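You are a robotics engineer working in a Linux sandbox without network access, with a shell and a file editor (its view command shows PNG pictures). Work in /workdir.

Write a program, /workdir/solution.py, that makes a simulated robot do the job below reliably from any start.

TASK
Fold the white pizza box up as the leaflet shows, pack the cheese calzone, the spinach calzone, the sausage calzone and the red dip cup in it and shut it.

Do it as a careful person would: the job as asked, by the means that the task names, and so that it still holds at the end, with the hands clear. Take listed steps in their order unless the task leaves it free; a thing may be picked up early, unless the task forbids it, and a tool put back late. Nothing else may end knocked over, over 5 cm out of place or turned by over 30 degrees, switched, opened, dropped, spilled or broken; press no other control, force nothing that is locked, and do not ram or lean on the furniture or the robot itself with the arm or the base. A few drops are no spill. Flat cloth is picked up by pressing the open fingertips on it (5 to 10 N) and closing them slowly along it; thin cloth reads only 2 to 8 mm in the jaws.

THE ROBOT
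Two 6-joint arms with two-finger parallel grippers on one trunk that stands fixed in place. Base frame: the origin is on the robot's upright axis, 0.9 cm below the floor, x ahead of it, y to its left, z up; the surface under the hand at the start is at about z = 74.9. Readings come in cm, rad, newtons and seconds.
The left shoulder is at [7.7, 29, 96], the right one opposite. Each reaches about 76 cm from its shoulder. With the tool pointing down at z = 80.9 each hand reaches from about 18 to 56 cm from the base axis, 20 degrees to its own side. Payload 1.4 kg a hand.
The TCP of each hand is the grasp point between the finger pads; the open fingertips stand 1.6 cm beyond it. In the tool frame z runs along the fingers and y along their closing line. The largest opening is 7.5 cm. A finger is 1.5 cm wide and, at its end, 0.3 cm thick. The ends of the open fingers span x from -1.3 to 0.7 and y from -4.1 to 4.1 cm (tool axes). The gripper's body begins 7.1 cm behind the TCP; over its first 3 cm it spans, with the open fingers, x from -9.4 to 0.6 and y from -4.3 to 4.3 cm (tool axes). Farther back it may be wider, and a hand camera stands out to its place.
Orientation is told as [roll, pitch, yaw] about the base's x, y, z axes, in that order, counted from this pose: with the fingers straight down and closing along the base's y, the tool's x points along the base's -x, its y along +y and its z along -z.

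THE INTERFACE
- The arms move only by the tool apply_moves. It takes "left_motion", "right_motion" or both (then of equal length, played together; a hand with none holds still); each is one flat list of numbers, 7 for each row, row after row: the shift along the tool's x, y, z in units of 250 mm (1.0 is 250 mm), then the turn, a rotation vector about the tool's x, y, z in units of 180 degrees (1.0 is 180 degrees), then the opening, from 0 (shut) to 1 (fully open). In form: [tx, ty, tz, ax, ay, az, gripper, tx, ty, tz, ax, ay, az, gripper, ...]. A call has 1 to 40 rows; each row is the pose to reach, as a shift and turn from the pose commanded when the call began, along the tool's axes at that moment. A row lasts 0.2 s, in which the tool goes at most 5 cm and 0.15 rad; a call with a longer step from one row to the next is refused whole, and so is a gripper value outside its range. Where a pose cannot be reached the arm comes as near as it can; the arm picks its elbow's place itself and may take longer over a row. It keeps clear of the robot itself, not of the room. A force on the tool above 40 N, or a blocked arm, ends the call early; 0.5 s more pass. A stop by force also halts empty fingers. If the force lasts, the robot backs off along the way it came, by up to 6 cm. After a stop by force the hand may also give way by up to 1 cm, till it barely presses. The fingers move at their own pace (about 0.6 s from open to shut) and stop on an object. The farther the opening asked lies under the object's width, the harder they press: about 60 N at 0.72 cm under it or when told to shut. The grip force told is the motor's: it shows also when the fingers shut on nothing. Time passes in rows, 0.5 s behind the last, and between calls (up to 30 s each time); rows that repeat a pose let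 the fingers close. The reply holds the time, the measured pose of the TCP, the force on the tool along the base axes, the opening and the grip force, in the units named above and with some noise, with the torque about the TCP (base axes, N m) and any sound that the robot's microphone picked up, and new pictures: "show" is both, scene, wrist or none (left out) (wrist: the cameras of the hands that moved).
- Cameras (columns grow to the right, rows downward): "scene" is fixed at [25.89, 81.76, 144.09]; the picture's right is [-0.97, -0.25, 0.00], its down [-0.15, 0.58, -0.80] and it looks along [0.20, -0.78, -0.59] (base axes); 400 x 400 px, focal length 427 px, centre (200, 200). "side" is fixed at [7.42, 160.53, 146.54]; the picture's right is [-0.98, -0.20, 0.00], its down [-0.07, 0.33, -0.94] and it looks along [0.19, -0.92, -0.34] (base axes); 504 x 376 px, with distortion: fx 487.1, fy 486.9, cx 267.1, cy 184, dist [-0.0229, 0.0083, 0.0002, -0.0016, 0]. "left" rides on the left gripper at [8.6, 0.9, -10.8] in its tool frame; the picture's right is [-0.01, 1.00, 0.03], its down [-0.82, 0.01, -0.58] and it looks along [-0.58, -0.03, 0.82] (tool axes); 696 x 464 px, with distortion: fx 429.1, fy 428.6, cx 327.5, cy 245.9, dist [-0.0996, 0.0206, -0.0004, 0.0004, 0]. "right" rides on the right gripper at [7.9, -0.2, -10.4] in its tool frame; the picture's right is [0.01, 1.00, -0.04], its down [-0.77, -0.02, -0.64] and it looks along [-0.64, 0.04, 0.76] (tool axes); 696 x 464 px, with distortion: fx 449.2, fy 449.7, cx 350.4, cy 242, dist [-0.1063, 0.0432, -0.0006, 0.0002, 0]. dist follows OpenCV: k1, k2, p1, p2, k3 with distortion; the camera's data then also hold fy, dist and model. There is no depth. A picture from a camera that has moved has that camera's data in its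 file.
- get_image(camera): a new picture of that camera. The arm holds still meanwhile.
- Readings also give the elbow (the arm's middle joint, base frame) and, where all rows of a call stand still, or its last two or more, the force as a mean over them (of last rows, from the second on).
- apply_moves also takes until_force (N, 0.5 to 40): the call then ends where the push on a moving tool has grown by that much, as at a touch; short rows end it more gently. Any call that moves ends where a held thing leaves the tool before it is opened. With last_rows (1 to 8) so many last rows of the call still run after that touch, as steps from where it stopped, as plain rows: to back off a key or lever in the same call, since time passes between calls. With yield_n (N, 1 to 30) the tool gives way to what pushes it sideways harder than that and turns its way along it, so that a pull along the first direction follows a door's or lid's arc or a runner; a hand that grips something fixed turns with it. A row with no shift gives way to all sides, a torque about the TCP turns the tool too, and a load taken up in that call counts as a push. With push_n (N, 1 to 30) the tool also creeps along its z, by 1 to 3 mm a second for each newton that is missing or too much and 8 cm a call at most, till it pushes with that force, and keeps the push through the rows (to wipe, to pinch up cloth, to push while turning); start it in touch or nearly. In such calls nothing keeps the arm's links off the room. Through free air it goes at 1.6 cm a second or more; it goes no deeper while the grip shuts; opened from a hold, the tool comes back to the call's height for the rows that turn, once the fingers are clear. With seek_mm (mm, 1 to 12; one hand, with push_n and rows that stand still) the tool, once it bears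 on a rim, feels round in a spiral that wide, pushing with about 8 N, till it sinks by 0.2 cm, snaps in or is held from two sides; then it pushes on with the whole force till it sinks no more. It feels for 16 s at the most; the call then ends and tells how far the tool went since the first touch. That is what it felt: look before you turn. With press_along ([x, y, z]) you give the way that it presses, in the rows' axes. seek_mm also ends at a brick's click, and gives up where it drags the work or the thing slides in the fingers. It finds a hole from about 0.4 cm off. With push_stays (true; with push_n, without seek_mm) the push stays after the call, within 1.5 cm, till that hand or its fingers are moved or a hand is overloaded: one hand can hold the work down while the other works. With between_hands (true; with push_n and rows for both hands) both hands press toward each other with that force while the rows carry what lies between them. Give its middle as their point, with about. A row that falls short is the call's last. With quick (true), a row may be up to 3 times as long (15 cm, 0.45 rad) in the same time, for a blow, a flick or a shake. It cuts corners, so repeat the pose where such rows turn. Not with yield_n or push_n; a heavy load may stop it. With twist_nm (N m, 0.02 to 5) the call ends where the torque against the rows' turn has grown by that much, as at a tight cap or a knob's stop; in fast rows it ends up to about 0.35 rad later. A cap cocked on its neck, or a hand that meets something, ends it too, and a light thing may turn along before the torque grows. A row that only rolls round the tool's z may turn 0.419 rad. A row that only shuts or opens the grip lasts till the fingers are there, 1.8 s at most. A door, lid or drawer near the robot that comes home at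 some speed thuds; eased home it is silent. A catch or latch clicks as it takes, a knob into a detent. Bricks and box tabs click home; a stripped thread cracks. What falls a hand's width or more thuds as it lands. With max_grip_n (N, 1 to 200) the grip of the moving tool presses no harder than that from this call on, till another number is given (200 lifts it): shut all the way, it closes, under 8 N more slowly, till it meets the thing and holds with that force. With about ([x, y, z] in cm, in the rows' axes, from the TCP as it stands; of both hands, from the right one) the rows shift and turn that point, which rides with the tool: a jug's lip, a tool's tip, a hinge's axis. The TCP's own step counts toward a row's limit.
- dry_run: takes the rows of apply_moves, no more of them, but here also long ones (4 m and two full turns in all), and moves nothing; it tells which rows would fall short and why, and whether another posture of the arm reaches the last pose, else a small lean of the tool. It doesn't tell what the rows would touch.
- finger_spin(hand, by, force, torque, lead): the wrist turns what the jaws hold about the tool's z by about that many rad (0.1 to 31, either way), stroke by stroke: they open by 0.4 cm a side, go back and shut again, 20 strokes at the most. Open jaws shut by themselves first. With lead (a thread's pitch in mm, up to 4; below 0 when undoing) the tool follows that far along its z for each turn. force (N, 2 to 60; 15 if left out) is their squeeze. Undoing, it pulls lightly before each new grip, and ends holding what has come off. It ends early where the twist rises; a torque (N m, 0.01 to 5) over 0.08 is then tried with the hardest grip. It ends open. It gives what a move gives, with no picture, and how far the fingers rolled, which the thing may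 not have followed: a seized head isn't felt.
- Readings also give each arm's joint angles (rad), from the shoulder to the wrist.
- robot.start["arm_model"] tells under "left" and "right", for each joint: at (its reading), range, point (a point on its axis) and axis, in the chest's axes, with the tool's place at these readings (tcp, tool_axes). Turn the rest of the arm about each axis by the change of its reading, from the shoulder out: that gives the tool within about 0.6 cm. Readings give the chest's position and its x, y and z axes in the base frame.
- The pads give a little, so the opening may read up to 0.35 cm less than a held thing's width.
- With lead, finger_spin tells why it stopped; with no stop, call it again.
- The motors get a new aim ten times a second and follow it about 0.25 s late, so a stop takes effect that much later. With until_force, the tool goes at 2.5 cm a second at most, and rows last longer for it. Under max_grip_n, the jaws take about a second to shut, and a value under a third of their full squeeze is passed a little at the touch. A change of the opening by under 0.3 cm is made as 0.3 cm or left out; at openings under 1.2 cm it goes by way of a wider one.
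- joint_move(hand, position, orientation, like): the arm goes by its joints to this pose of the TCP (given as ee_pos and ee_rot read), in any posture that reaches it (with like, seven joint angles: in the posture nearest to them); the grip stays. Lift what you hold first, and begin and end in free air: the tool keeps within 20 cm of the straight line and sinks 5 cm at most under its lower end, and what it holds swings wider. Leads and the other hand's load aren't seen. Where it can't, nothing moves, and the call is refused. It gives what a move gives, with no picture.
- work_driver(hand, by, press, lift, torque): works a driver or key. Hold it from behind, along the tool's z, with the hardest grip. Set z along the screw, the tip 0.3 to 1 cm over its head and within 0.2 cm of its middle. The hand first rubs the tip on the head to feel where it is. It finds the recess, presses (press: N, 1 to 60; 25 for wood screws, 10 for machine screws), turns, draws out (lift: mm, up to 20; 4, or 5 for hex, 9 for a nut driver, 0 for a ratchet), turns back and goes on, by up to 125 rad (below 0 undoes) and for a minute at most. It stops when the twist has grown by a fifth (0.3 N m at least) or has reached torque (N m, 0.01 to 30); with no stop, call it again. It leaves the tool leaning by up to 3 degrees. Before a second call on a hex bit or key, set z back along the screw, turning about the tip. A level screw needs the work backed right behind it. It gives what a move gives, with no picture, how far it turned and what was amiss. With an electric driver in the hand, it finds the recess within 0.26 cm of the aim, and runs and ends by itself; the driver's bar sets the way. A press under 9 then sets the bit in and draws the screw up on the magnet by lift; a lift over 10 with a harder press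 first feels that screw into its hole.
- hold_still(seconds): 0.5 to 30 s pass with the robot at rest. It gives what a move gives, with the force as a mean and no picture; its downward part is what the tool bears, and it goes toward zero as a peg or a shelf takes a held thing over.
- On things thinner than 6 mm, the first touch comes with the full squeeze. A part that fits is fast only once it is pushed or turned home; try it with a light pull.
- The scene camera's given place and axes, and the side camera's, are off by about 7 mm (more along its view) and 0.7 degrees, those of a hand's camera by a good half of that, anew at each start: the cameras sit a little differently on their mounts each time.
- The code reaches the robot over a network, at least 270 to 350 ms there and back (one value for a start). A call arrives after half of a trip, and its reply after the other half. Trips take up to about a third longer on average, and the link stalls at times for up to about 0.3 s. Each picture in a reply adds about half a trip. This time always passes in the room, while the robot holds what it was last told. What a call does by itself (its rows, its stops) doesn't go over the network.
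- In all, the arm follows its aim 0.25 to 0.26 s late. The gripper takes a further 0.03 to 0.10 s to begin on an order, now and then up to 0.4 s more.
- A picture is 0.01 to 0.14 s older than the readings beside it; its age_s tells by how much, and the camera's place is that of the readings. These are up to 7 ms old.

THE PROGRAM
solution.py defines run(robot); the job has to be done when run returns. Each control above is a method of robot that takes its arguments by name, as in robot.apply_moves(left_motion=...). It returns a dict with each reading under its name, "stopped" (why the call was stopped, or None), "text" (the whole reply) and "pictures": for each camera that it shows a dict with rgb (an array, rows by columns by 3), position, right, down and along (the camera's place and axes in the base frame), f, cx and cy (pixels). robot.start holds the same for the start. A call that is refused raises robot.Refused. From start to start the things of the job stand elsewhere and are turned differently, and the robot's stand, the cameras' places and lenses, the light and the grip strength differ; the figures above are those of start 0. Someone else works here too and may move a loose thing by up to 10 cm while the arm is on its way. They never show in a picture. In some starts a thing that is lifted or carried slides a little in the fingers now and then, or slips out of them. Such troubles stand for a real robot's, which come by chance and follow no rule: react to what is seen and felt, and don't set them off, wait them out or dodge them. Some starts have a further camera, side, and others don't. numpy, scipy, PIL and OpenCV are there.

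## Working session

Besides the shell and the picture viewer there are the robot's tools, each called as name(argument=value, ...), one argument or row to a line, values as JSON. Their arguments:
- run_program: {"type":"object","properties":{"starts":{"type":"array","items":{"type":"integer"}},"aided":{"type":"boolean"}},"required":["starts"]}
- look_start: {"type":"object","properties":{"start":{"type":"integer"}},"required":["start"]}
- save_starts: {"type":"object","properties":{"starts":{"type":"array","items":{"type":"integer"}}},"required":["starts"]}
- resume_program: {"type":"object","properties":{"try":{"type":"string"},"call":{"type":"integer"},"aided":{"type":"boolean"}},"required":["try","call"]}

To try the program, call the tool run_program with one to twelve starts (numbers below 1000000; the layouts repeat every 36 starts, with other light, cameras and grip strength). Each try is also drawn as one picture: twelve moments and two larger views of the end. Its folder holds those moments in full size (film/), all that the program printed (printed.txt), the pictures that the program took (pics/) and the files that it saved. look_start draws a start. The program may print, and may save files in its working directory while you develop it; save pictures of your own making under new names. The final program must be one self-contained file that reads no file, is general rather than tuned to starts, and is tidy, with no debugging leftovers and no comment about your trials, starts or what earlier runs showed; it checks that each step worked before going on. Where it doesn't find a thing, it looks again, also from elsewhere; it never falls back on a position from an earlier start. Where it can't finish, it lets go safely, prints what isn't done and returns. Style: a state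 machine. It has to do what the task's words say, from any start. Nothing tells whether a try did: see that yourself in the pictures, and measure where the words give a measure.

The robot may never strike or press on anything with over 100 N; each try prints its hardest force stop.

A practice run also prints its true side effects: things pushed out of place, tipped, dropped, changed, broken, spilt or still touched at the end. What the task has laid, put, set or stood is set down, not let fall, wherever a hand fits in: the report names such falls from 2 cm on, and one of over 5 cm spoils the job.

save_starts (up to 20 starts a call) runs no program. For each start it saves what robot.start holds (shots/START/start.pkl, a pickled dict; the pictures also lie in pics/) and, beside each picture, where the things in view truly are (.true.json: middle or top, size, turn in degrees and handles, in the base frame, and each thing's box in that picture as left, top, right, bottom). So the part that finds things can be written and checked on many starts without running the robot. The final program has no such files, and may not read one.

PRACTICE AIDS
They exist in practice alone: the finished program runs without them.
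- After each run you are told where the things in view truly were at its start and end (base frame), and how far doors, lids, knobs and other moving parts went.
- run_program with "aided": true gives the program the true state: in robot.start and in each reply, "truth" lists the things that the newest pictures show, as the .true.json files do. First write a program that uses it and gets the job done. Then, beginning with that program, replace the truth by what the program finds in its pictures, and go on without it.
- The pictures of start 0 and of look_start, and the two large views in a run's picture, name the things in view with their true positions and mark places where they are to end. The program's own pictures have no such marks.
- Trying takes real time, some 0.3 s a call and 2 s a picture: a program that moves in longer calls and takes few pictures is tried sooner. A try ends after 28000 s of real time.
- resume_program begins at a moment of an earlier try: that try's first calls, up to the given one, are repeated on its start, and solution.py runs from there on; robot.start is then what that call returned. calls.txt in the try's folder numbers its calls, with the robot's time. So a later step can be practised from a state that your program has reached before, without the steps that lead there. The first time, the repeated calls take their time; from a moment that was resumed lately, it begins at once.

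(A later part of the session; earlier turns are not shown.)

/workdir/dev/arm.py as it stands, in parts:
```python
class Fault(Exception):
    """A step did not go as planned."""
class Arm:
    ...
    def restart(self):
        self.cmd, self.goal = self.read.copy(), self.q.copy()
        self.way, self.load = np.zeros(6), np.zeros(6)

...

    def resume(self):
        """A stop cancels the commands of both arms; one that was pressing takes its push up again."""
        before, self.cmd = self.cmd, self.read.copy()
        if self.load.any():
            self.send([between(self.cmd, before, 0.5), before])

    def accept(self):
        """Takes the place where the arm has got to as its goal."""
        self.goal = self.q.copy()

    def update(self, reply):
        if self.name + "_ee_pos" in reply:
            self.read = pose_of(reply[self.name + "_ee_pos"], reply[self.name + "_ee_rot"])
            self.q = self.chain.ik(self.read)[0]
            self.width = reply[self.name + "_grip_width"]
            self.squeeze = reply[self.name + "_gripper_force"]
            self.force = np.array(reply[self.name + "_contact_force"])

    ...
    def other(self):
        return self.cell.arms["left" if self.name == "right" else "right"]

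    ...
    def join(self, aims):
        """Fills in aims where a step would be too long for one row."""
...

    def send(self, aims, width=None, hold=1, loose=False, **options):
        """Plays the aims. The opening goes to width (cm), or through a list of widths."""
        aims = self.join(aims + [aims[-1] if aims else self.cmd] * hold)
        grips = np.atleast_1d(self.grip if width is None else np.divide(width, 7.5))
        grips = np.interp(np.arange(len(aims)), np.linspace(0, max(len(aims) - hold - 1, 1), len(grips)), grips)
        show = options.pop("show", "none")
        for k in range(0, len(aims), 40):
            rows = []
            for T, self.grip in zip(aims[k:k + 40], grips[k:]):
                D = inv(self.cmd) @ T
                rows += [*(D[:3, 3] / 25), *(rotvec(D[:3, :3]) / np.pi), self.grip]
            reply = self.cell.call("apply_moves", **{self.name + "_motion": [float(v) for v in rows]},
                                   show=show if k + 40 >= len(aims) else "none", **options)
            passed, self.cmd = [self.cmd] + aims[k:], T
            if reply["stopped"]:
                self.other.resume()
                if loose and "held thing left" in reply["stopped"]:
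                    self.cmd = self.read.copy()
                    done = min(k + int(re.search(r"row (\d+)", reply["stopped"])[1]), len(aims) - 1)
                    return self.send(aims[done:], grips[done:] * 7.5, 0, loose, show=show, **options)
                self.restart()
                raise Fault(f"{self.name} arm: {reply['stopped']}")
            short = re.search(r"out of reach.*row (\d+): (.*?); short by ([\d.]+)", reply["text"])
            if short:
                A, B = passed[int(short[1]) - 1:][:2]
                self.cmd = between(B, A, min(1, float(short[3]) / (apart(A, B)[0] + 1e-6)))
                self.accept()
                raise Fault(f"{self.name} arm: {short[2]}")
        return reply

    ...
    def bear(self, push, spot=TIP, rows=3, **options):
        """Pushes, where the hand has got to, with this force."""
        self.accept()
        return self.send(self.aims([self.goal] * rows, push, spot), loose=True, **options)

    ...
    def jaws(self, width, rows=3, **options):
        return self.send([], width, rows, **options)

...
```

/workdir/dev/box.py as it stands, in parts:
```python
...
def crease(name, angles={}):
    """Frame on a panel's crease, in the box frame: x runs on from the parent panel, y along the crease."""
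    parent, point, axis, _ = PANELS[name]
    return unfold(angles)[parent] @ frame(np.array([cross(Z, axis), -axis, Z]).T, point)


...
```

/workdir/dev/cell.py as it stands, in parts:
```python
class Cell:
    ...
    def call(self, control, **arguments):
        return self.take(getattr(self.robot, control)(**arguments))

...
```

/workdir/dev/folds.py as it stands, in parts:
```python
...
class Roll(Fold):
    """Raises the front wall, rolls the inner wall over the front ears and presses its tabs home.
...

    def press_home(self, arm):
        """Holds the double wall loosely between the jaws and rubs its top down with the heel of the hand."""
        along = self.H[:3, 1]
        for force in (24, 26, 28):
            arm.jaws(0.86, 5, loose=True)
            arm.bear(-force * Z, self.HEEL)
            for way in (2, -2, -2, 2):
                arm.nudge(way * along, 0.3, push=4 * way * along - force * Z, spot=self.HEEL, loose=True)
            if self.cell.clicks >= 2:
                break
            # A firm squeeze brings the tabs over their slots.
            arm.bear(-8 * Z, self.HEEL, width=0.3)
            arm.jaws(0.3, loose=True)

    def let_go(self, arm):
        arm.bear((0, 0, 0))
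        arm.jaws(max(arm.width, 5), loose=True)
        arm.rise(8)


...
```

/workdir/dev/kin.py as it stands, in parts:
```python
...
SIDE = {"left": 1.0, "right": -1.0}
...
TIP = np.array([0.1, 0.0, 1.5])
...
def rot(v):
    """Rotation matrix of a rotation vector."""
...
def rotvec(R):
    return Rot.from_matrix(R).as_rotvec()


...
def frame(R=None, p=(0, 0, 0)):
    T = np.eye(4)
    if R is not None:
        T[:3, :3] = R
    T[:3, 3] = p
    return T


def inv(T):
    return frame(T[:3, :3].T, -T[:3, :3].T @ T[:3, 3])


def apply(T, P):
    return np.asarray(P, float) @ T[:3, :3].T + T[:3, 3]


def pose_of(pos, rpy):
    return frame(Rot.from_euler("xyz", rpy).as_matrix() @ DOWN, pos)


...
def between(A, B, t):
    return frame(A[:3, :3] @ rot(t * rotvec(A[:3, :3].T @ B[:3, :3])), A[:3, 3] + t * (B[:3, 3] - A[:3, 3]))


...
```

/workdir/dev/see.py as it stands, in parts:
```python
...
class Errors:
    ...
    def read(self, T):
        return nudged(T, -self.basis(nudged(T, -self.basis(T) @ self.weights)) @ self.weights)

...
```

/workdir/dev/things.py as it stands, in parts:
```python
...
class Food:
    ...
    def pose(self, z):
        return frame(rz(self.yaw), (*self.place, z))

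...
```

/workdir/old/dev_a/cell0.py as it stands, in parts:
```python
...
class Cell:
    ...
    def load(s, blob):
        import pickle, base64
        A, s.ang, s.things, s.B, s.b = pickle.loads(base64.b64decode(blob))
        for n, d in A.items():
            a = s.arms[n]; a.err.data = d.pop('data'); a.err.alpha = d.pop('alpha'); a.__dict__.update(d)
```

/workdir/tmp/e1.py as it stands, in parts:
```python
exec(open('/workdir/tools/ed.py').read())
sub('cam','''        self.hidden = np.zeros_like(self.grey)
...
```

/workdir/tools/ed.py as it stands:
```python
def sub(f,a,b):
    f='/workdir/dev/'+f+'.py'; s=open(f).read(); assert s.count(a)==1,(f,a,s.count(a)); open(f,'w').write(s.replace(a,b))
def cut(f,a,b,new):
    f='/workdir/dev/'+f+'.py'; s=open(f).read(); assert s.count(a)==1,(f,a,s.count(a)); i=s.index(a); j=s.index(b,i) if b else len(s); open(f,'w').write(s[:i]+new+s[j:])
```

```bash
cd /workdir && for a in "085_start0 312 335" "085_start31 322 335" "085_start5 383 394" "085_start32 376 396"; do echo $a; python3 tools/lg.py $a front rim inner | grep -v 'go<' | sed 's/through<//; s/the held thing left the tool.*/LEFT/; s/stopped in//' | cut -c1-130; done
```

```text
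085_start0 312 335
312 l swing 5.6,-16.2,7.8 F -3,-6,-2 w0.0 g42 box 0.0,-0.1 -0  34 13 40 
313 l swing 5.4,-13.4,9.1 F -4,-5,0 w0.0 g42 box 0.0,-0.1 -0  59 9 33 
314 l swing 5.5,-11.1,8.9 F -4,-4,-1 w2.58 g0 box 0.0,-0.1 -0  82 8 32 
315 l swing 5.6,-10.7,7.7 F -0,-2,6 w4.86 g0 box 0.0,-0.1 -0  90 9 34 
316 l swing 5.6,-10.6,6.4 F -0,-1,8 w5.19 g1 box 0.0,-0.1 -0  90 14 48 
317 l swing 5.6,-11.3,5.1 F 0,-1,8 w5.55 g1 box 0.0,-0.1 -0  82 14 84 
318 l roll_over 5.6,-11.1,5.3 F 3,1,6 w4.2 g1 box 0.0,-0.1 -0  79 12 91 
319 l swing 5.6,-10.1,5.1 F -5,0,8 w3.96 g1 box 0.0,-0.1 -0  87 11 93 
320 l swing 5.6,-10.3,4.3 F -2,-0,6 w3.66 g1 box 0.0,-0.1 -0  88 11 116 
321 l swing 5.9,-9.6,3.3 F 3,1,7 w3.0 g2 box 0.0,-0.1 -0  90 11 127 
322 l swing 5.9,-10.1,3.1 F 2,1,8 w2.1 g4 box 0.0,-0.1 -0  90 28 126 
323 l swing 5.9,-10.3,3.1 F 3,1,8 w1.59 g15 box 0.0,-0.1 -0  90 37 125 
324 l line<roll_over 5.8,-10.4,3.1 F 5,-0,3 w1.38 g13 box 0.0,-0.1 -0  90 43 124 
325 l line<roll_over 5.5,-10.6,3.6 F 11,-1,2 w1.29 g8 box -0.2,-0.2 -1  90 46 123 
326 l jaws<press_home 5.5,-10.7,3.6 F 9,-1,2 w1.05 g18 box -0.2,-0.2 -1  90 51 123 
327 l bear<press_home 5.6,-10.8,3.4 F 1,1,23 w1.02 g15 box -0.2,-0.2 -1  90 54 122 
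328 l line<nudge 6.4,-10.7,2.7 F -14,0,20 w0.93 g9 box -0.2,-0.2 -1  90 59 120 
329 l line<nudge 5.2,-11.3,2.9 F 16,-1,23 w0.96 g12 box -0.6,-0.5 -3  90 85 96 
330 l line<nudge 4.2,-12.0,3.3 F 16,-0,24 w0.96 g12 box -1.2,-0.9 -5  90 90 90 
331 l line<nudge 5.2,-12.0,2.8 F -16,0,21 w0.96 g10 box -1.2,-1.0 -5  90 90 90 
332 l bear<let_go 4.8,-11.9,3.0 F -7,-1,-0 w0.93 g10 box -1.2,-1.0 -5  90 90 90 
333 l jaws<let_go 4.8,-12.0,3.0 F -5,0,0 w4.92 g0 box -1.2,-1.0 -5  90 89 91 
334 l line<rise 5.3,-12.1,10.8 F -0,0,-2 w4.95 g0 box -1.2,-1.0 -5  90 89 91 
335 r line<rise -0.2,2.7,7.0 F -0,1,-2 w0.0 g44 box -1.2,-1.0 -5  90 89 91 
085_start31 322 335
322 l swing 5.4,-15.8,7.9 F -5,-5,-1 w0.0 g43 box 0.0,0.0 -0  39 11 33 
323 l swing 5.5,-12.7,9.2 F -6,-4,0 w0.0 g44 box 0.0,0.0 -0  63 9 30 
324 l swing 5.7,-10.5,8.7 F -4,-3,1 w2.99 g0 box 0.0,0.0 -0  86 8 29 
325 l swing 5.7,-10.4,6.9 F 1,-2,8 w5.2 g1 box 0.0,0.0 -0  90 13 37 
326 l swing 5.8,-10.3,5.9 F -1,0,9 w5.54 g2 box 0.0,0.0 -0  90 15 53 
327 l roll_over 5.7,-10.3,5.4 F -1,2,7 w4.24 g2 box 0.0,0.0 -0  85 16 74 
328 l swing 5.7,-10.3,4.4 F -4,-1,4 w3.95 g1 box 0.0,0.0 -0  85 15 108 
329 l swing 6.2,-9.5,3.3 F 3,0,5 w3.3 g0 box -0.1,-0.0 -0  90 14 128 
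330 l swing 6.1,-9.6,2.9 F -0,0,1 w2.13 g1 box -0.1,-0.1 -1  90 31 125  row 4 (left hand): LEFT
331 r resume<through 1.0,4.0,-0.4 F 1,3,26 w0.0 g45 box -0.1,-0.1 -1  90 32 125 
332 l swing 6.0,-9.7,2.8 F 1,2,5 w2.08 g2 box -0.1,-0.1 -1  90 32 125 
333 l swing 6.0,-10.0,2.9 F 1,0,1 w1.48 g3 box -0.1,-0.1 -1  90 46 122  row 4 (left hand): LEFT
334 r resume<through 0.5,3.6,0.3 F -0,1,6 w0.0 g45 box -0.1,-0.1 -1  90 46 122  row 5 (left hand): LEFT
335 l resume<resume 5.9,-10.1,2.8 F -0,2,2 w1.46 g3 box -0.1,-0.1 -1  90 46 122 
085_start5 383 394
383 l swing 4.8,-18.3,5.6 F -5,-7,-2 w0.0 g41 box -0.4,-0.5 -0  17 12 40 
384 l swing 4.9,-15.9,7.9 F -3,-7,-0 w0.0 g42 box -0.4,-0.5 -0  40 11 36 
385 l swing 5.0,-13.0,9.0 F -4,-5,-0 w0.0 g41 box -0.4,-0.5 -0  64 9 32 
386 l swing 5.1,-10.8,8.6 F -5,-4,0 w2.99 g0 box -0.4,-0.5 -0  85 8 31 
387 l swing 5.2,-10.8,7.0 F 0,-1,6 w5.07 g1 box -0.4,-0.5 -0  90 11 37 
388 l swing 5.3,-10.8,5.9 F 1,-1,8 w5.37 g1 box -0.4,-0.5 -0  90 15 51 
389 l roll_over 5.3,-10.4,5.6 F 2,2,6 w4.22 g2 box -0.4,-0.5 -0  90 15 64 
390 l swing 5.3,-10.5,4.4 F -3,-0,4 w3.94 g1 box -0.4,-0.5 -0  88 16 99 
391 l swing 5.6,-9.7,3.3 F -2,0,3 w3.37 g1 box -0.4,-0.5 -0  89 14 118 
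392 l swing 5.6,-10.1,2.9 F 1,1,1 w2.18 g7 box -0.4,-0.5 -0  90 27 125  row 5 (left hand): LEFT
393 r resume<through -0.3,3.3,0.9 F 1,2,5 w0.0 g37 box -0.4,-0.5 -0  90 27 126  row 1 (left hand): LEFT
394 l resume<resume 5.6,-10.2,2.9 F 3,1,7 w2.14 g5 box -0.4,-0.5 -0  90 28 126 
085_start32 376 396
376 l swing 5.4,-15.0,8.3 F -4,-4,-3 w0.0 g42 box -0.1,-0.2 -0  50 8 29 
377 l swing 5.4,-12.5,9.2 F -5,-4,-1 w1.28 g0 box -0.1,-0.2 -0  71 8 29 
378 l swing 5.4,-10.3,8.6 F -1,-2,3 w3.46 g0 box -0.1,-0.2 -0  90 7 29 
379 l swing 5.5,-10.5,6.6 F 0,-2,8 w5.21 g2 box -0.1,-0.2 -0  90 14 42 
380 l swing 5.5,-10.3,5.4 F -0,0,7 w5.54 g2 box -0.1,-0.2 -0  90 15 66 
381 l roll_over 5.4,-10.4,5.2 F -2,1,6 w4.26 g1 box -0.1,-0.2 -0  85 16 82 
382 l swing 5.4,-10.4,4.4 F -2,-0,2 w3.99 g1 box -0.1,-0.2 -0  85 16 104 
383 l swing 5.7,-9.5,3.3 F 4,-0,4 w3.4 g1 box -0.1,-0.2 -0  89 14 122 
384 l swing 5.7,-10.0,2.9 F -1,0,2 w2.14 g2 box -0.1,-0.2 -0  90 31 124  row 4 (left hand): LEFT
385 r resume<through 1.1,3.5,0.2 F -1,2,25 w0.0 g38 box -0.1,-0.2 -0  90 31 124 
386 l swing 5.5,-10.0,2.8 F 2,1,5 w2.14 g2 box -0.1,-0.2 -0  90 30 125 
387 l swing 5.5,-10.3,2.8 F -1,2,3 w1.57 g15 box -0.1,-0.2 -0  90 39 125 
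388 l line<roll_over 5.6,-10.3,2.9 F -3,-0,-1 w1.34 g11 box -0.1,-0.2 -0  90 46 124 
389 l line<roll_over 5.7,-10.4,3.1 F -1,-0,-0 w1.3 g4 box -0.1,-0.2 -0  90 50 121  row 7 (left hand): LEFT
390 r resume<line 1.1,3.6,-0.1 F -0,3,27 w0.0 g38 box -0.1,-0.2 -0  90 50 121 
391 l line<roll_over 5.7,-10.4,3.7 F 9,-2,5 w1.3 g4 box -0.1,-0.2 -0  90 49 121 
392 l jaws<press_home 5.7,-10.6,3.7 F 7,-2,4 w0.94 g19 box -0.1,-0.2 -0  90 54 122 
393 l bear<press_home 5.8,-10.6,3.5 F 3,-1,25 w0.9 g17 box -0.1,-0.2 -0  90 58 121 
394 l line<nudge 6.5,-10.5,3.0 F -0,1,0 w0.86 g55 box 0.1,-0.3 1  90 70 110  row 13 (left hand): LEFT
395 r resume<line 0.4,3.1,0.9 F 1,2,6 w0.0 g38 box 0.1,-0.3 1  90 70 110  row 1 (left hand): LEFT
396 l resume<resume 7.1,-10.6,3.0 F -12,-1,20 w0.86 g55 box 0.2,-0.3 1  90 70 110 
```

```bash
cd /workdir && for a in "085_start19 383 412" "085_start32 424 445" "085_start35 312 330" "085_start5 430 450"; do echo $a; python3 tools/lg.py $a rim inner | grep -v 'go<' | sed 's/through<//; s/the held thing left the tool.*/LEFT/; s/stopped in//; s/ box [^ ]* [^ ]* //; s/line<//; s/<press_home//; s/ (left hand)//' | cut -c1-130; done
```

```text
085_start19 383 412
383 l roll_over 5.9,-10.2,2.8 F -1,0,-4 w1.32 g10 46 123 
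384 l roll_over 6.0,-10.4,3.0 F -0,0,1 w1.2 g8 50 122  row 8: LEFT
385 r resume<line 0.8,3.5,-0.4 F 3,4,27 w0.0 g38 50 122 
386 l roll_over 5.9,-10.4,3.7 F 9,-1,3 w1.16 g6 51 121 
387 l jaws 5.9,-10.4,3.7 F 8,-1,3 w1.0 g15 54 122 
388 l bear 6.1,-10.5,3.5 F -2,0,22 w0.96 g14 56 121 
389 l nudge 6.3,-10.4,3.4 F 1,0,4 w0.88 g51 69 111  row 7: LEFT
390 r resume<line 0.9,3.5,-0.5 F 2,3,26 w0.0 g38 69 111 
391 l nudge 7.5,-10.3,3.2 F -20,-3,22 w0.86 g51 69 111 
392 l nudge 5.6,-11.2,3.0 F 17,-3,25 w0.86 g51 71 110 
393 l nudge 3.7,-12.2,3.0 F 18,-3,25 w0.86 g51 71 109 
394 l nudge 5.8,-11.9,3.2 F -21,-1,22 w0.86 g52 70 110 
395 l bear 5.5,-11.9,3.3 F -12,-1,8 w0.86 g51 70 110 
396 l jaws 5.5,-11.9,3.3 F -11,-1,9 w0.86 g51 70 110 
397 l jaws 5.4,-11.9,3.5 F -0,-2,1 w0.9 g12 65 114 
398 l bear 5.7,-11.9,3.1 F -7,-2,19 w0.9 g12 65 114 
399 l nudge 6.5,-11.8,3.3 F -0,-0,1 w0.86 g51 68 112  row 5: LEFT
400 r resume<line 0.8,2.2,-0.3 F 4,3,22 w0.0 g38 67 112 
401 l nudge 7.3,-11.7,3.1 F -20,-3,23 w0.86 g51 67 113 
402 l nudge 5.1,-12.6,2.8 F 17,-3,27 w0.86 g51 68 112 
403 l nudge 3.4,-13.4,2.8 F 19,-1,27 w0.86 g51 68 112 
404 l nudge 5.2,-13.0,3.1 F -22,-1,25 w0.86 g51 68 112 
405 l bear 4.9,-12.9,3.2 F -2,-1,7 w0.86 g51 68 112 
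406 l jaws 4.9,-12.9,3.2 F -1,-3,7 w0.86 g51 68 112 
407 l jaws 4.9,-13.0,3.3 F -2,-1,2 w0.86 g51 68 112 
408 l bear 5.1,-13.0,3.0 F -10,-1,22 w0.86 g51 68 112 
409 l nudge 7.0,-12.6,3.1 F -20,-2,25 w0.86 g51 68 112 
410 l nudge 5.0,-13.3,2.6 F 17,-2,29 w0.86 g51 68 112 
411 l nudge 3.3,-14.0,2.7 F 20,-3,29 w0.86 g51t1 69 111 
412 l nudge 4.9,-13.6,3.0 F -22,1,28 w0.86 g51 69 111 
085_start32 424 445
424 l swing 4.2,-9.6,4.3 F 1,-3,17 w3.67 g27 3 117 
425 l swing 4.2,-9.7,4.2 F 2,-5,20 w3.53 g26 3 118 
426 l swing 4.2,-9.6,4.1 F 2,-3,20 w3.38 g24 6 117 
427 l swing 4.2,-9.6,3.8 F 2,1,19 w3.21 g31 3 125 
428 l swing 4.4,-10.8,1.1 F 4,1,3 w2.62 g1 46 125 
429 l roll_over 4.3,-10.4,1.8 F -1,-2,-8 w1.28 g4 50 124 
430 l roll_over 4.4,-10.5,3.6 F 0,-0,4 w1.26 g2 47 123  row 10: LEFT
431 r resume<line 1.2,3.4,-0.3 F -0,3,26 w0.0 g42 47 123 
432 l roll_over 4.4,-10.6,3.6 F 7,-2,4 w1.26 g4 47 123 
433 l jaws 4.4,-10.7,3.6 F 6,-1,4 w0.94 g22 52 124 
434 l bear 4.4,-10.7,3.6 F 0,1,4 w0.84 g55 56 123  row 4: LEFT
435 r resume<bear 1.2,3.4,-0.2 F -1,1,25 w0.0 g43 57 123 
436 l bear 4.5,-10.8,3.5 F 1,-1,24 w0.82 g55 57 122 
437 l nudge 6.2,-10.7,3.5 F -19,-1,21 w0.82 g55 58 121 
438 l nudge 4.1,-11.6,3.3 F 16,-3,26 w0.82 g55 59 120 
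439 l nudge 2.4,-12.5,3.4 F 18,-4,27 w0.84 g55 60 120 
440 l nudge 4.3,-12.3,3.5 F -20,-2,21 w0.82 g54 59 120 
441 l bear 4.0,-12.2,3.6 F -7,-0,8 w0.82 g55 59 120 
442 l jaws 4.0,-12.2,3.6 F -8,-0,8 w0.82 g55 59 120 
443 l jaws 4.0,-12.2,3.5 F -5,-1,7 w0.92 g6 60 119 
444 l bear 4.1,-12.3,3.3 F -4,-1,20 w0.9 g6 60 119 
445 l nudge 4.6,-12.4,2.5 F -15,-2,22 w0.92 g6 66 114 
085_start35 312 330
312 l roll_over 4.5,-10.6,2.9 F 6,0,2 w1.41 g16 35 131 
313 l roll_over 4.9,-10.7,3.1 F 5,-1,2 w1.33 g8 38 129 
314 l jaws 4.9,-10.8,3.1 F 6,0,1 w1.07 g15 48 126 
315 l bear 5.1,-10.9,2.5 F -3,-1,20 w1.04 g14 51 124 
316 l nudge 5.7,-10.9,1.8 F -15,-1,21 w0.93 g9 58 120 
317 l nudge 4.7,-11.4,2.2 F 1,-1,3 w0.85 g50 61 119  row 7: LEFT
318 r resume<line -0.2,3.5,-0.2 F 4,6,24 w0.0 g36 61 119 
319 l nudge 3.4,-11.8,1.6 F 18,-2,26 w0.85 g50 61 119 
320 l nudge 1.3,-12.9,1.9 F 18,-3,28 w0.85 g51t1 61 119 
321 l nudge 3.1,-12.7,1.6 F -20,0,23 w0.85 g50 61 118 
322 l bear 2.8,-12.6,2.1 F -7,-0,11 w0.85 g50 61 118 
323 l jaws 2.8,-12.6,2.1 F -8,-2,11 w0.85 g50 61 119 
324 l jaws 2.8,-12.6,2.1 F -3,-0,11 w0.89 g50 61 118 
325 l bear 3.1,-12.6,1.6 F -5,-2,22 w0.89 g50 61 118 
326 l nudge 4.9,-12.5,1.6 F -22,-2,24 w0.89 g50 62 118 
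327 l nudge 3.0,-13.1,1.6 F 18,-3,27 w0.89 g50t1 62 118 
328 l nudge 1.4,-14.0,2.0 F 17,-3,29 w0.89 g50t3 62 118 
329 l nudge 2.6,-13.7,1.5 F -19,-0,25 w0.89 g50 62 118 
330 l bear 2.1,-13.6,2.1 F -4,-1,10 w0.89 g50 62 118 
085_start5 430 450
430 l swing 5.3,-9.7,2.4 F 3,0,4 w2.89 g1 21 126 
431 l swing 5.3,-10.1,2.5 F 1,1,2 w1.77 g2 29 132  row 5: LEFT
432 r resume<through 1.3,3.8,-0.4 F 1,2,26 w0.0 g42 28 132 
433 l swing 5.3,-10.2,2.4 F -0,3,3 w1.8 g3 28 132 
434 l swing 5.2,-10.3,2.5 F 2,3,0 w1.53 g13 31 132 
435 l roll_over 5.2,-10.3,2.5 F 1,1,-2 w1.36 g13 37 130 
436 l roll_over 5.4,-10.3,3.2 F 8,-0,2 w1.33 g7 40 128 
437 l jaws 5.4,-10.4,3.2 F 4,-1,2 w1.02 g18 48 126 
438 l bear 5.7,-10.5,3.0 F -0,0,21 w0.99 g11 53 123 
439 l nudge 6.3,-10.3,2.3 F -14,0,21 w0.95 g10 58 120 
440 l nudge 5.9,-10.6,3.0 F 14,1,25 w0.95 g8 68 111 
441 l nudge 6.0,-10.7,4.2 F 14,1,24 w0.95 g8 71 108 
442 l nudge 6.9,-10.5,3.7 F -14,2,20 w0.95 g9 70 109 
443 l bear 6.5,-10.4,3.8 F -7,1,6 w0.85 g54 70 110 
444 l jaws 6.5,-10.4,3.8 F -6,1,8 w0.85 g54 70 110 
445 l jaws 6.5,-10.5,3.9 F 0,0,2 w0.85 g26 64 116 
446 l bear 6.6,-10.5,3.5 F -6,1,22 w0.85 g54 69 111 
447 l nudge 8.4,-10.3,3.7 F -20,-2,23 w0.85 g54 69 111 
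448 l nudge 6.2,-11.5,3.5 F 19,-3,25 w0.85 g54 70 110 
449 l nudge 4.2,-12.7,3.4 F 19,-3,26 w0.85 g54 70 110 
450 l nudge 6.2,-12.5,3.6 F -21,-1,23 w0.85 g54 70 110 
```

```bash
cd /workdir && cat blob && cat tools/ed.py && sed -n 1,75p dev/cell.py && python3 - <<'P'
import pickle
L=pickle.load(open('/workdir/runs/085_start19/log.pkl','rb'))
print(L[389]['out']['text'][:600]); print(L[389]['kw']['left_motion'][6::7]); print([k for k in L[389]['out']])
P
```

```text
#!/usr/bin/env python3
"""./blob RUN N [RUN N ...]: states saved at or before call N"""
import sys,glob,base64,pickle
B={}
for r,n in zip(sys.argv[1::2],sys.argv[2::2]):
    d=glob.glob(f'/workdir/runs/{r}*')[0]; e=[e for e in pickle.load(open(d+'/log.pkl','rb')) if 'state' in e and e['n']<=int(n)][-1]
    B[float(e['out']['clock'])]=base64.b64encode(e['state']).decode(); print(d,e['n'],e['out']['clock'])
open('/workdir/dev/blob.py','w').write(f"BLOB = {B!r}\n")
def sub(f,a,b):
    f='/workdir/dev/'+f+'.py'; s=open(f).read(); assert s.count(a)==1,(f,a,s.count(a)); open(f,'w').write(s.replace(a,b))
def cut(f,a,b,new):
    f='/workdir/dev/'+f+'.py'; s=open(f).read(); assert s.count(a)==1,(f,a,s.count(a)); i=s.index(a); j=s.index(b,i) if b else len(s); open(f,'w').write(s[:i]+new+s[j:])
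class Cell:
    """The robot and what it knows of the things before it."""

    def __init__(self, robot):
        self.robot = robot
        self.arms = {name: Arm(self, name) for name in SIDE}
        self.box = Belief({"scene": Errors(), **{name: arm.err for name, arm in self.arms.items()}})
        self.food, self.edges, self.clicks = [], [], 0
        self.tried = collections.defaultdict(list)
        # Until the leaflet has been seen, the hands keep out of all the room where it may stand.
        self.leaflet = (np.eye(4), (50, -50, 0), (100, 50, 101))
        self.take(robot.start)
        self.mounts = {shot.camera: shot.mount for shot in self.fresh}

    @property
    def B(self):
        return self.box.B

    @property
    def ang(self):
        return self.box.angles

    @property
    def table(self):
        return self.B[2, 3] - CARD / 2

    def call(self, control, **arguments):
        return self.take(getattr(self.robot, control)(**arguments))

    def take(self, reply):
        for arm in self.arms.values():
            arm.update(reply)
        self.clicks += str(reply.get("heard")).count("click")
        self.fresh = [self.shot(p, c) for c, p in (reply.get("pictures") or {}).items() if c in self.box.errors]
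        return reply

    def shot(self, picture, camera):
        shot = Shot(picture, camera, self.arms[camera].read if camera in SIDE else None)
        self.box.place(shot)
        for name, arm in self.arms.items():
            shot.hide(np.vstack([arm.spheres(), moved(arm.pose(), arm.burden)]), 0.4 if name == camera else 1.0)
        shot.hide_block(*TRUNK[0])
        return shot

    def snap(self, camera):
        self.call("get_image", camera=camera)
        return self.fresh[0]

    def study(self, shots=None):
        """Learns from the pictures that agree with the box as it is known; tells whether none disagreed."""
        return min(self.box.study(shot)[1] for shot in shots or self.fresh) >= 0

    def weigh(self, shots, T=None, guess=None):
        """The evidence of these pictures, and the sum of their verdicts, for the box lying about at T or for a guess."""
        trial = copy.deepcopy(self.box)
        trial.assume(guess or {})
        if T is not None:
            trial.B = T
            trial.loosen(2, 3)
        return np.sum([trial.study(copy.copy(shot)) for shot in shots], 0)

    def find_box(self, shots, span, turn):
        """Searches one picture after the other for the box, till most of them agree on a place."""
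        lids = [{}] + [SHUT, {"back": 10, "lid": 0}] * int(self.ang["back"] > 12)
        trials = [(*self.weigh(shots, self.B, lid), self.B, lid, shots) for lid in lids]
        for k, shot in enumerate(shots):
            if k and max(trials, key=lambda t: t[0])[1] > 0.6 * len(shots):
                break
            self.box.place(shot)
            order = shots[k:] + shots[:k]
            trials += [(*self.weigh(order, T, lid), T, lid, order)
                       for lid in lids for T in search_box(shot, self.B, {**self.ang, **lid}, span, turn)]
        evidence, _, T, lid, order = max(trials, key=lambda t: t[0])
        if evidence < 50:
            raise Fault("the box is not in sight")
clock: 1188.9
left_ee_pos: [34.47, 25.27, 79.31]
left_ee_rot: [-0.014, 0.488, 0.084]
left_contact_force: [-1.2, -0.3, 4.1]
left_ft_torque: [0.23, -1.51, -0.1]
left_grip_width: 0.88
left_gripper_force: 50.8
left_joint angles: [0.087, 0.899, 0.0, 1.499, 1.223, 1.477, 0.152]
left_elbow: [28.6, 27.98, 112.38]
right_ee_pos: [40.77, 11.61, 76.94]
right_ee_rot: [0.04, -0.546, 1.644]
right_contact_force: [-1.2, -1.3, 6.3]
right_ft_torque: [0.05, -0.07, -0.02]
right_grip_width: 0.0
right_gripper_force: 38.0
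right_joint angles: [0.799, 1.061, 0.0, 1.094, 0.634, 1.143, -0.778]
right_elbow: [23.49, -12.01
[0.11466666666666667, 0.11466666666666667, 0.11466666666666667, 0.11466666666666667, 0.11466666666666667, 0.11466666666666667, 0.11466666666666667, 0.11466666666666667, 0.11466666666666667, 0.11466666666666667, 0.11466666666666667]
['stopped', 'text', 'clock', 'left_ee_pos', 'left_ee_rot', 'left_contact_force', 'left_ft_torque', 'left_grip_width', 'left_gripper_force', 'left_joint angles', 'left_elbow', 'right_ee_pos', 'right_ee_rot', 'right_contact_force', 'right_ft_torque', 'right_grip_width', 'right_gripper_force', 'right_joint angles', 'right_elbow', "left joints allow a turn about the tool's z of", 'chest position', 'chest axes', 'stopped in row 7 (left hand)', 'truth', 'pictures']
```

```bash
cd /workdir && cp -r dev old/dev_085 && python3 - <<'P'
exec(open('/workdir/tools/ed.py').read())
cut('arm','    def resume(self):','    def accept(self):','''    def cancel(self):
        """A stop cancels the commands of both arms; the aim of a push is kept in mind."""
        self.cancelled, self.cmd = self.cmd if self.load.any() else None, self.read.copy()

    def resumed(self, count):
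        """A motion of so many rows that takes a cancelled push up again."""
        if self.cancelled is None:
            return {}
        return self.motion([between(self.cmd, self.cancelled, min((k + 1) / 4, 1)) for k in range(count)], [self.grip] * count)

''')
sub('arm','''        self.cmd, self.goal = self.read.copy(), self.q.copy()
''','''        self.cmd, self.goal, self.cancelled = self.read.copy(), self.q.copy(), None
''')
cut('arm','    def send(self, aims','            short = re.search','''    def motion(self, aims, grips):
        """The rows through these aims, which from now on count as commanded."""
        rows = [(*D[:3, 3] / 25, *rotvec(D[:3, :3]) / np.pi, grip) for D, grip in zip(inv(self.cmd) @ aims, grips)]
        self.cmd, self.grip, self.cancelled = aims[-1], rows[-1][-1], None
        return {self.name + "_motion": np.ravel(rows).tolist()}

    def send(self, aims, width=None, hold=1, loose=False, **options):
        """Plays the aims. The opening goes to width (cm), or through a list of widths.

        A loose move goes on where the fingers lose what is between them.
        """
        hold = hold if self.other.cancelled is None else max(hold, 4 - len(aims))
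        aims = self.join(aims + [aims[-1] if aims else self.cmd] * hold)
        grips = np.atleast_1d(self.grip if width is None else np.divide(width, 7.5))
        grips = np.interp(np.arange(len(aims)), np.linspace(0, max(len(aims) - hold - 1, 1), len(grips)), grips)
        show = options.pop("show", "none")
        for k in range(0, len(aims), 40):
            passed = [self.cmd] + aims[k:k + 40]
            reply = self.cell.call("apply_moves", **self.motion(passed[1:], grips[k:]), **self.other.resumed(len(passed) - 1),
                                   show=show if k + 40 >= len(aims) else "none", **options)
            if reply["stopped"]:
                self.cancel()
                self.other.cancel()
                if "held thing left" in reply["stopped"] and (loose or self.other.name + " hand" in reply["stopped"]):
                    done = min(k + int(re.search(r"row (\\d+)", reply["stopped"])[1]), len(aims) - 1)
                    return self.send(aims[done:], grips[done:] * 7.5, 0, loose, show=show)
                self.restart()
                raise Fault(f"{self.name} arm: {reply['stopped']}")
''')
P
grep -n "\.resume\|until_force\|\.cmd" dev/{cell,plan,folds,lid,pack,job}.py
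cat > tools/cmd.py <<'P'
"""python3 tools/cmd.py RUN N: appends the commanded poses at call N to dev/blob.py"""
import pickle,glob,sys
for m in 'head kin'.split(): exec(open(f'/workdir/dev/{m}.py').read())
L=pickle.load(open(glob.glob(f'/workdir/runs/{sys.argv[1]}*')[0]+'/log.pkl','rb')); cmd={}; grip={}
for e in L:
    if e['n']>int(sys.argv[2]): break
    o=e['out']
    for h in SIDE:
        m=e['kw'].get(h+'_motion')
        if m: r=np.array(m[-7:]); cmd[h]=cmd[h]@frame(rot(r[3:6]*np.pi),r[:3]*25); grip[h]=r[6]
        if e['call']=='joint_move' and e['kw']['hand']==h: cmd[h]=pose_of(e['kw']['position'],e['kw']['orientation'])
        if e['call']=='start' or o.get('stopped'): cmd[h]=pose_of(o[h+'_ee_pos'],o[h+'_ee_rot'])
open('/workdir/dev/blob.py','a').write(f"CMD = { {h:(cmd[h].tolist(),float(grip[h])) for h in cmd} }\n")
P
./blob 085_start32 365; python3 tools/cmd.py 085_start32 391
cat > dev/x7.py <<'P'
def main(J):
    c = J.cell; arm = c.arms['left']; HEEL = Roll.HEEL
    for h, a in c.arms.items(): a.update(R.start); a.restart(); a.cmd, a.grip = np.array(CMD[h][0]), CMD[h][1]
    arm.other.load[2] = -20; along = (c.B @ crease('front', c.ang))[:3, 1]; c.clicks = 0
    def say(t): R.say(t, apply(inv(c.B) @ arm.pose(), [TIP, HEEL]).round(1)[:, 1:].ravel(), arm.force.round(), arm.width, round(arm.squeeze), R.tru['rim'], R.tru['inner'])
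    arm.jaws(0.86, 5, loose=True); say('close')
    for force in (24, 28, 32, 32):
        arm.bear(-force * Z, HEEL); say('bear')
        for k in range(2):
            arm.jaws(1.3, loose=True); say('open')
            arm.bear(-force * Z, HEEL); say('bear')
            arm.jaws(0.9, 5, loose=True); say('close')
            if c.clicks >= 2: return
P
./mk blob x7
```

```text
dev/folds.py:53:        arm.send([arm.cmd] * 6, np.linspace(7.5, self.depth + 1.0, 7)[1:], loose=True)
/workdir/runs/085_start32 365 1154.9
```

resume_program(
  try="085_start32",
  call=391,
  aided=true,
)

```text
start 32: the program ran to its end; ended at 1246 s after 17 calls; force stops 0; side effects: calzone box is still touched; calzone box front is still touched; calzone box inner is still touched; calzone box roll is still touched; picture: runs/086_start32/film.png
truly, at the start (base frame, cm): white pizza box middle [42.4, -8.6, 73.4], turned -173.0 degrees; cheese calzone middle [74.1, 15.5, 74.3], turned -101.0 degrees; white pizza box inside top [42.4, -8.8, 73.5], turned -173.0 degrees; spinach calzone middle [43.1, -61.0, 74.3], turned 81.0 degrees; sausage calzone middle [43.6, 25.1, 74.3], turned -7.0 degrees; red dip cup middle [26.1, -40.1, 74.5], turned -7.0 degrees; white pizza box right front ear middle [28.0, 3.0, 73.4], turned to -0.0 degrees (shut 90.0, open 0.0); white pizza box right back ear middle [31.3, -23.3, 73.4], turned to 0.0 degrees (shut 90.0, open 0.0); white pizza box wall top middle [40.4, 7.6, 73.4], turned to -0.0 degrees (shut 90.0, open 0.0); white pizza box front wall middle [40.7, 4.6, 73.4], turned to -0.0 degrees (shut 90.0, open 0.0); white pizza box inner wall middle [40.0, 10.5, 73.4], turned to 0.0 degrees (shut 90.0, open 0.0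); white pizza box right side middle [29.6, -10.1, 73.4], turned to 0.0 degrees (shut 90.0, open 0.0); white pizza box right lid wing middle [33.8, -36.3, 73.4], turned to 0.0 degrees (shut 90.0, open 0.0); white pizza box back wall middle [44.0, -21.8, 73.4], turned to -0.0 degrees (shut 90.0, open 0.0); white pizza box lid middle [45.5, -34.5, 73.4], turned to 0.0 degrees (shut 90.0, open 0.0); white pizza box left front ear middle [53.5, 6.1, 73.4], turned to -0.0 degrees (shut 90.0, open 0.0)
truly, at the end (base frame, cm): white pizza box middle [36.1, 9.5, 73.4], turned 178.0 degrees; cheese calzone middle [74.1, 15.5, 74.3], turned -101.0 degrees; white pizza box inside top [36.1, 9.4, 73.5], turned 178.0 degrees; spinach calzone middle [43.1, -61.0, 74.3], turned 81.0 degrees; sausage calzone middle [29.8, -51.2, 74.3], turned 180.0 degrees; red dip cup middle [26.1, -40.1, 74.5], turned -7.0 degrees; white pizza box right front ear middle [29.2, 20.1, 76.1], turned to 89.6 degrees (shut 90.0, open 0.0); white pizza box wall top middle [36.5, 19.9, 78.7], turned to 84.5 degrees (shut 90.0, open 0.0); white pizza box inner wall middle [36.5, 19.6, 76.1], turned to 96.0 degrees (shut 90.0, open 0.0); white pizza box front wall middle [36.5, 20.2, 76.0], turned to 89.6 degrees (shut 90.0, open 0.0); white pizza box back wall middle [35.7, -3.8, 73.4], turned to 0.0 degrees (shut 90.0, open 0.0); white pizza box left back ear middle [43.0, -1.2, 76.1], turned to 87.0 degrees (shut 90.0, open 0.0); white pizza box right back ear middle [28.5, -0.7, 76.1], turned to 87.2 degrees (shut 90.0, open 0.0); white pizza box left side middle [46.3, 9.2, 76.0], turned to 89.0 degrees (shut 90.0, open 0.0); white pizza box right side middle [25.9, 9.9, 76.0], turned to 89.0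 degrees (shut 90.0, open 0.0); white pizza box left front ear middle [43.8, 19.6, 76.1], turned to 89.6 degrees (shut 90.0, open 0.0)
truly, parts that move: white pizza box right front ear turns from 90 (shut) to 0 (open) degrees: -0 at the start, -77.9 to 157.8 on the way, 89.6 at the end; white pizza box right back ear turns from 90 (shut) to 0 (open) degrees: 0 at the start, -77.9 to 166.5 on the way, 87.2 at the end; white pizza box wall top turns from 90 (shut) to 0 (open) degrees: -0 at the start, -0.5 to 84.5 on the way, 84.5 at the end; white pizza box front wall turns from 90 (shut) to 0 (open) degrees: -0 at the start, -9.6 to 90.5 on the way, 89.6 at the end; white pizza box inner wall turns from 90 (shut) to 0 (open) degrees: 0 at the start, 0 to 125.2 on the way, 96 at the end; white pizza box right side turns from 90 (shut) to 0 (open) degrees: 0 at the start, 0 to 161 on the way, 89 at the end; white pizza box right lid wing turns from 90 (shut) to 0 (open) degrees: 0 at the start, 0 to 0.1 on the way, 0.1 at the end; white pizza box back wall turns from 90 (shut) to 0 (open) degrees: -0 at the start, -0.4 to 2.1 on the way, 0 at the end
[382] END FRONT faults 0 cpu 0
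```

```bash
cd /workdir && ./ln 086
```

```text
== 086_start32
[366] close [-10.6   3.7 -10.3   6.8] [-7.  2.  5.] 0.94 19 54.6 122.0
[367] bear [-10.6   3.5 -10.3   6.5] [ 3. -1. 20.] 0.9 18 57.1 121.0
[368] open [-10.6   3.5 -10.3   6.5] [ 1.  0. 18.] 1.3 0 61.6 114.4
[369] bear [-10.6   3.4 -10.4   6.4] [ 1. -1. 20.] 1.3 0 68.8 106.1
[370] close [-10.7   3.3 -10.3   6.4] [ 2. -0. 20.] 1.01 12 69.6 107.9
[371] open [-10.7   3.3 -10.3   6.4] [ 2.  0. 21.] 1.3 0 68.8 108.8
[372] bear [-10.7   3.3 -10.4   6.4] [ 2.  1. 21.] 1.3 0 68.8 108.7
[373] close [-10.7   3.3 -10.4   6.4] [ 2. -1. 22.] 0.99 10 69.5 108.6
[374] bear [-10.7   3.3 -10.4   6.3] [ 1.  0. 25.] 0.99 10 69.5 108.6
[375] open [-10.8   3.3 -10.5   6.3] [-0.  0. 25.] 1.28 0 68.8 109.4
[376] bear [-10.8   3.3 -10.5   6.3] [ 1.  1. 26.] 1.28 0 68.8 109.3
[378] close [-10.7   3.3 -10.3   6.3] [ 6. -1. 27.] 0.88 55 69.5 110.5
[379]   heard click, click
[379] open [-10.7   3.2 -10.4   6.2] [ 1. -1. 26.] 1.28 1 82.9 96.2
[380] bear [-10.8   3.1 -10.4   6.1] [ 0.  0. 26.] 1.28 1 83.1 96.1
[382] close [-10.8   3.2 -10.3   6.2] [ 8. -2. 26.] 0.9 55 84.5 96.0
[382] END FRONT faults 0 cpu 0
```

```bash
cd /workdir && python3 - <<'P'
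exec(open('/workdir/tools/ed.py').read())
cut('folds','    def press_home(self, arm):','    def let_go','''    def press_home(self, arm):
        """A firm squeeze brings the tabs over their slots; when the jaws open, the heel of the hand drives them in."""
        for force in (22, 25, 27, 29, 31, 31):
            for width in (0.3, 1.3):
                arm.jaws(width, 4, loose=True)
                arm.bear(-force * Z, self.HEEL)
            if self.cell.clicks >= 2:
                break

''')
cut('x7','    arm.jaws(0.86, 5',None,'''    f = arm.bear
    def bear(*a): f(*a); say('bear')
    arm.bear = bear
    s = Roll(c); s.press_home(arm); s.let_go(arm); say('end')
''')
P
./mk blob x7
```

```text
(no output)
```

resume_program(
  try="085_start32",
  call=391,
  aided=true,
)

```text
start 32: the program ran to its end; ended at 1235 s after 11 calls; force stops 0; side effects: calzone box is still touched; picture: runs/087_start32/film.png
truly, at the start (base frame, cm): white pizza box middle [42.4, -8.6, 73.4], turned -173.0 degrees; cheese calzone middle [74.1, 15.5, 74.3], turned -101.0 degrees; white pizza box inside top [42.4, -8.8, 73.5], turned -173.0 degrees; spinach calzone middle [43.1, -61.0, 74.3], turned 81.0 degrees; sausage calzone middle [43.6, 25.1, 74.3], turned -7.0 degrees; red dip cup middle [26.1, -40.1, 74.5], turned -7.0 degrees; white pizza box right front ear middle [28.0, 3.0, 73.4], turned to -0.0 degrees (shut 90.0, open 0.0); white pizza box right back ear middle [31.3, -23.3, 73.4], turned to 0.0 degrees (shut 90.0, open 0.0); white pizza box wall top middle [40.4, 7.6, 73.4], turned to -0.0 degrees (shut 90.0, open 0.0); white pizza box front wall middle [40.7, 4.6, 73.4], turned to -0.0 degrees (shut 90.0, open 0.0); white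 pizza box inner wall middle [40.0, 10.5, 73.4], turned to 0.0 degrees (shut 90.0, open 0.0); white pizza box right side middle [29.6, -10.1, 73.4], turned to 0.0 degrees (shut 90.0, open 0.0); white pizza box right lid wing middle [33.8, -36.3, 73.4], turned to 0.0 degrees (shut 90.0, open 0.0); white pizza box back wall middle [44.0, -21.8, 73.4], turned to -0.0 degrees (shut 90.0, open 0.0); white pizza box lid middle [45.5, -34.5, 73.4], turned to 0.0 degrees (shut 90.0, open 0.0); white pizza box left front ear middle [53.5, 6.1, 73.4], turned to -0.0 degrees (shut 90.0, open 0.0)
truly, at the end (base frame, cm): white pizza box middle [36.1, 9.5, 73.4], turned 178.0 degrees; cheese calzone middle [74.1, 15.5, 74.3], turned -101.0 degrees; white pizza box inside top [36.1, 9.3, 73.5], turned 178.0 degrees; spinach calzone middle [43.1, -61.0, 74.3], turned 81.0 degrees; sausage calzone middle [29.8, -51.2, 74.3], turned 180.0 degrees; red dip cup middle [26.1, -40.1, 74.5], turned -7.0 degrees; white pizza box wall top middle [36.5, 19.9, 78.7], turned to 79.8 degrees (shut 90.0, open 0.0); white pizza box back wall middle [35.7, -3.8, 73.4], turned to 0.0 degrees (shut 90.0, open 0.0); white pizza box left back ear middle [43.0, -1.2, 76.1], turned to 87.0 degrees (shut 90.0, open 0.0); white pizza box right back ear middle [28.5, -0.7, 76.1], turned to 87.2 degrees (shut 90.0, open 0.0); white pizza box right front ear middle [29.2, 20.1, 76.1], turned to 89.6 degrees (shut 90.0, open 0.0); white pizza box inner wall middle [36.5, 19.5, 76.2], turned to 99.3 degrees (shut 90.0, open 0.0); white pizza box front wall middle [36.5, 20.2, 76.0], turned to 89.6 degrees (shut 90.0, open 0.0); white pizza box left side middle [46.3, 9.2, 76.0], turned to 88.8 degrees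 (shut 90.0, open 0.0); white pizza box right side middle [25.9, 9.9, 76.0], turned to 88.8 degrees (shut 90.0, open 0.0); white pizza box left front ear middle [43.7, 19.6, 76.1], turned to 89.6 degrees (shut 90.0, open 0.0)
truly, parts that move: white pizza box right front ear turns from 90 (shut) to 0 (open) degrees: -0 at the start, -0 to 90 on the way, 89.6 at the end; white pizza box right back ear turns from 90 (shut) to 0 (open) degrees: 0 at the start, 0 to 87.2 on the way, 87.2 at the end; white pizza box wall top turns from 90 (shut) to 0 (open) degrees: -0 at the start, -0 to 80.2 on the way, 79.8 at the end; white pizza box front wall turns from 90 (shut) to 0 (open) degrees: -0 at the start, -0 to 90.6 on the way, 89.6 at the end; white pizza box inner wall turns from 90 (shut) to 0 (open) degrees: 0 at the start, 0 to 122.4 on the way, 99.3 at the end; white pizza box right side turns from 90 (shut) to 0 (open) degrees: 0 at the start, 0 to 88.9 on the way, 88.8 at the end; white pizza box right lid wing turns from 90 (shut) to 0 (open) degrees: 0 at the start, 0 to 0 on the way, 0 at the end; white pizza box back wall turns from 90 (shut) to 0 (open) degrees: -0 at the start, -0 to -0 on the way, 0 at the end
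[376] END FRONT faults 0 cpu 0
```

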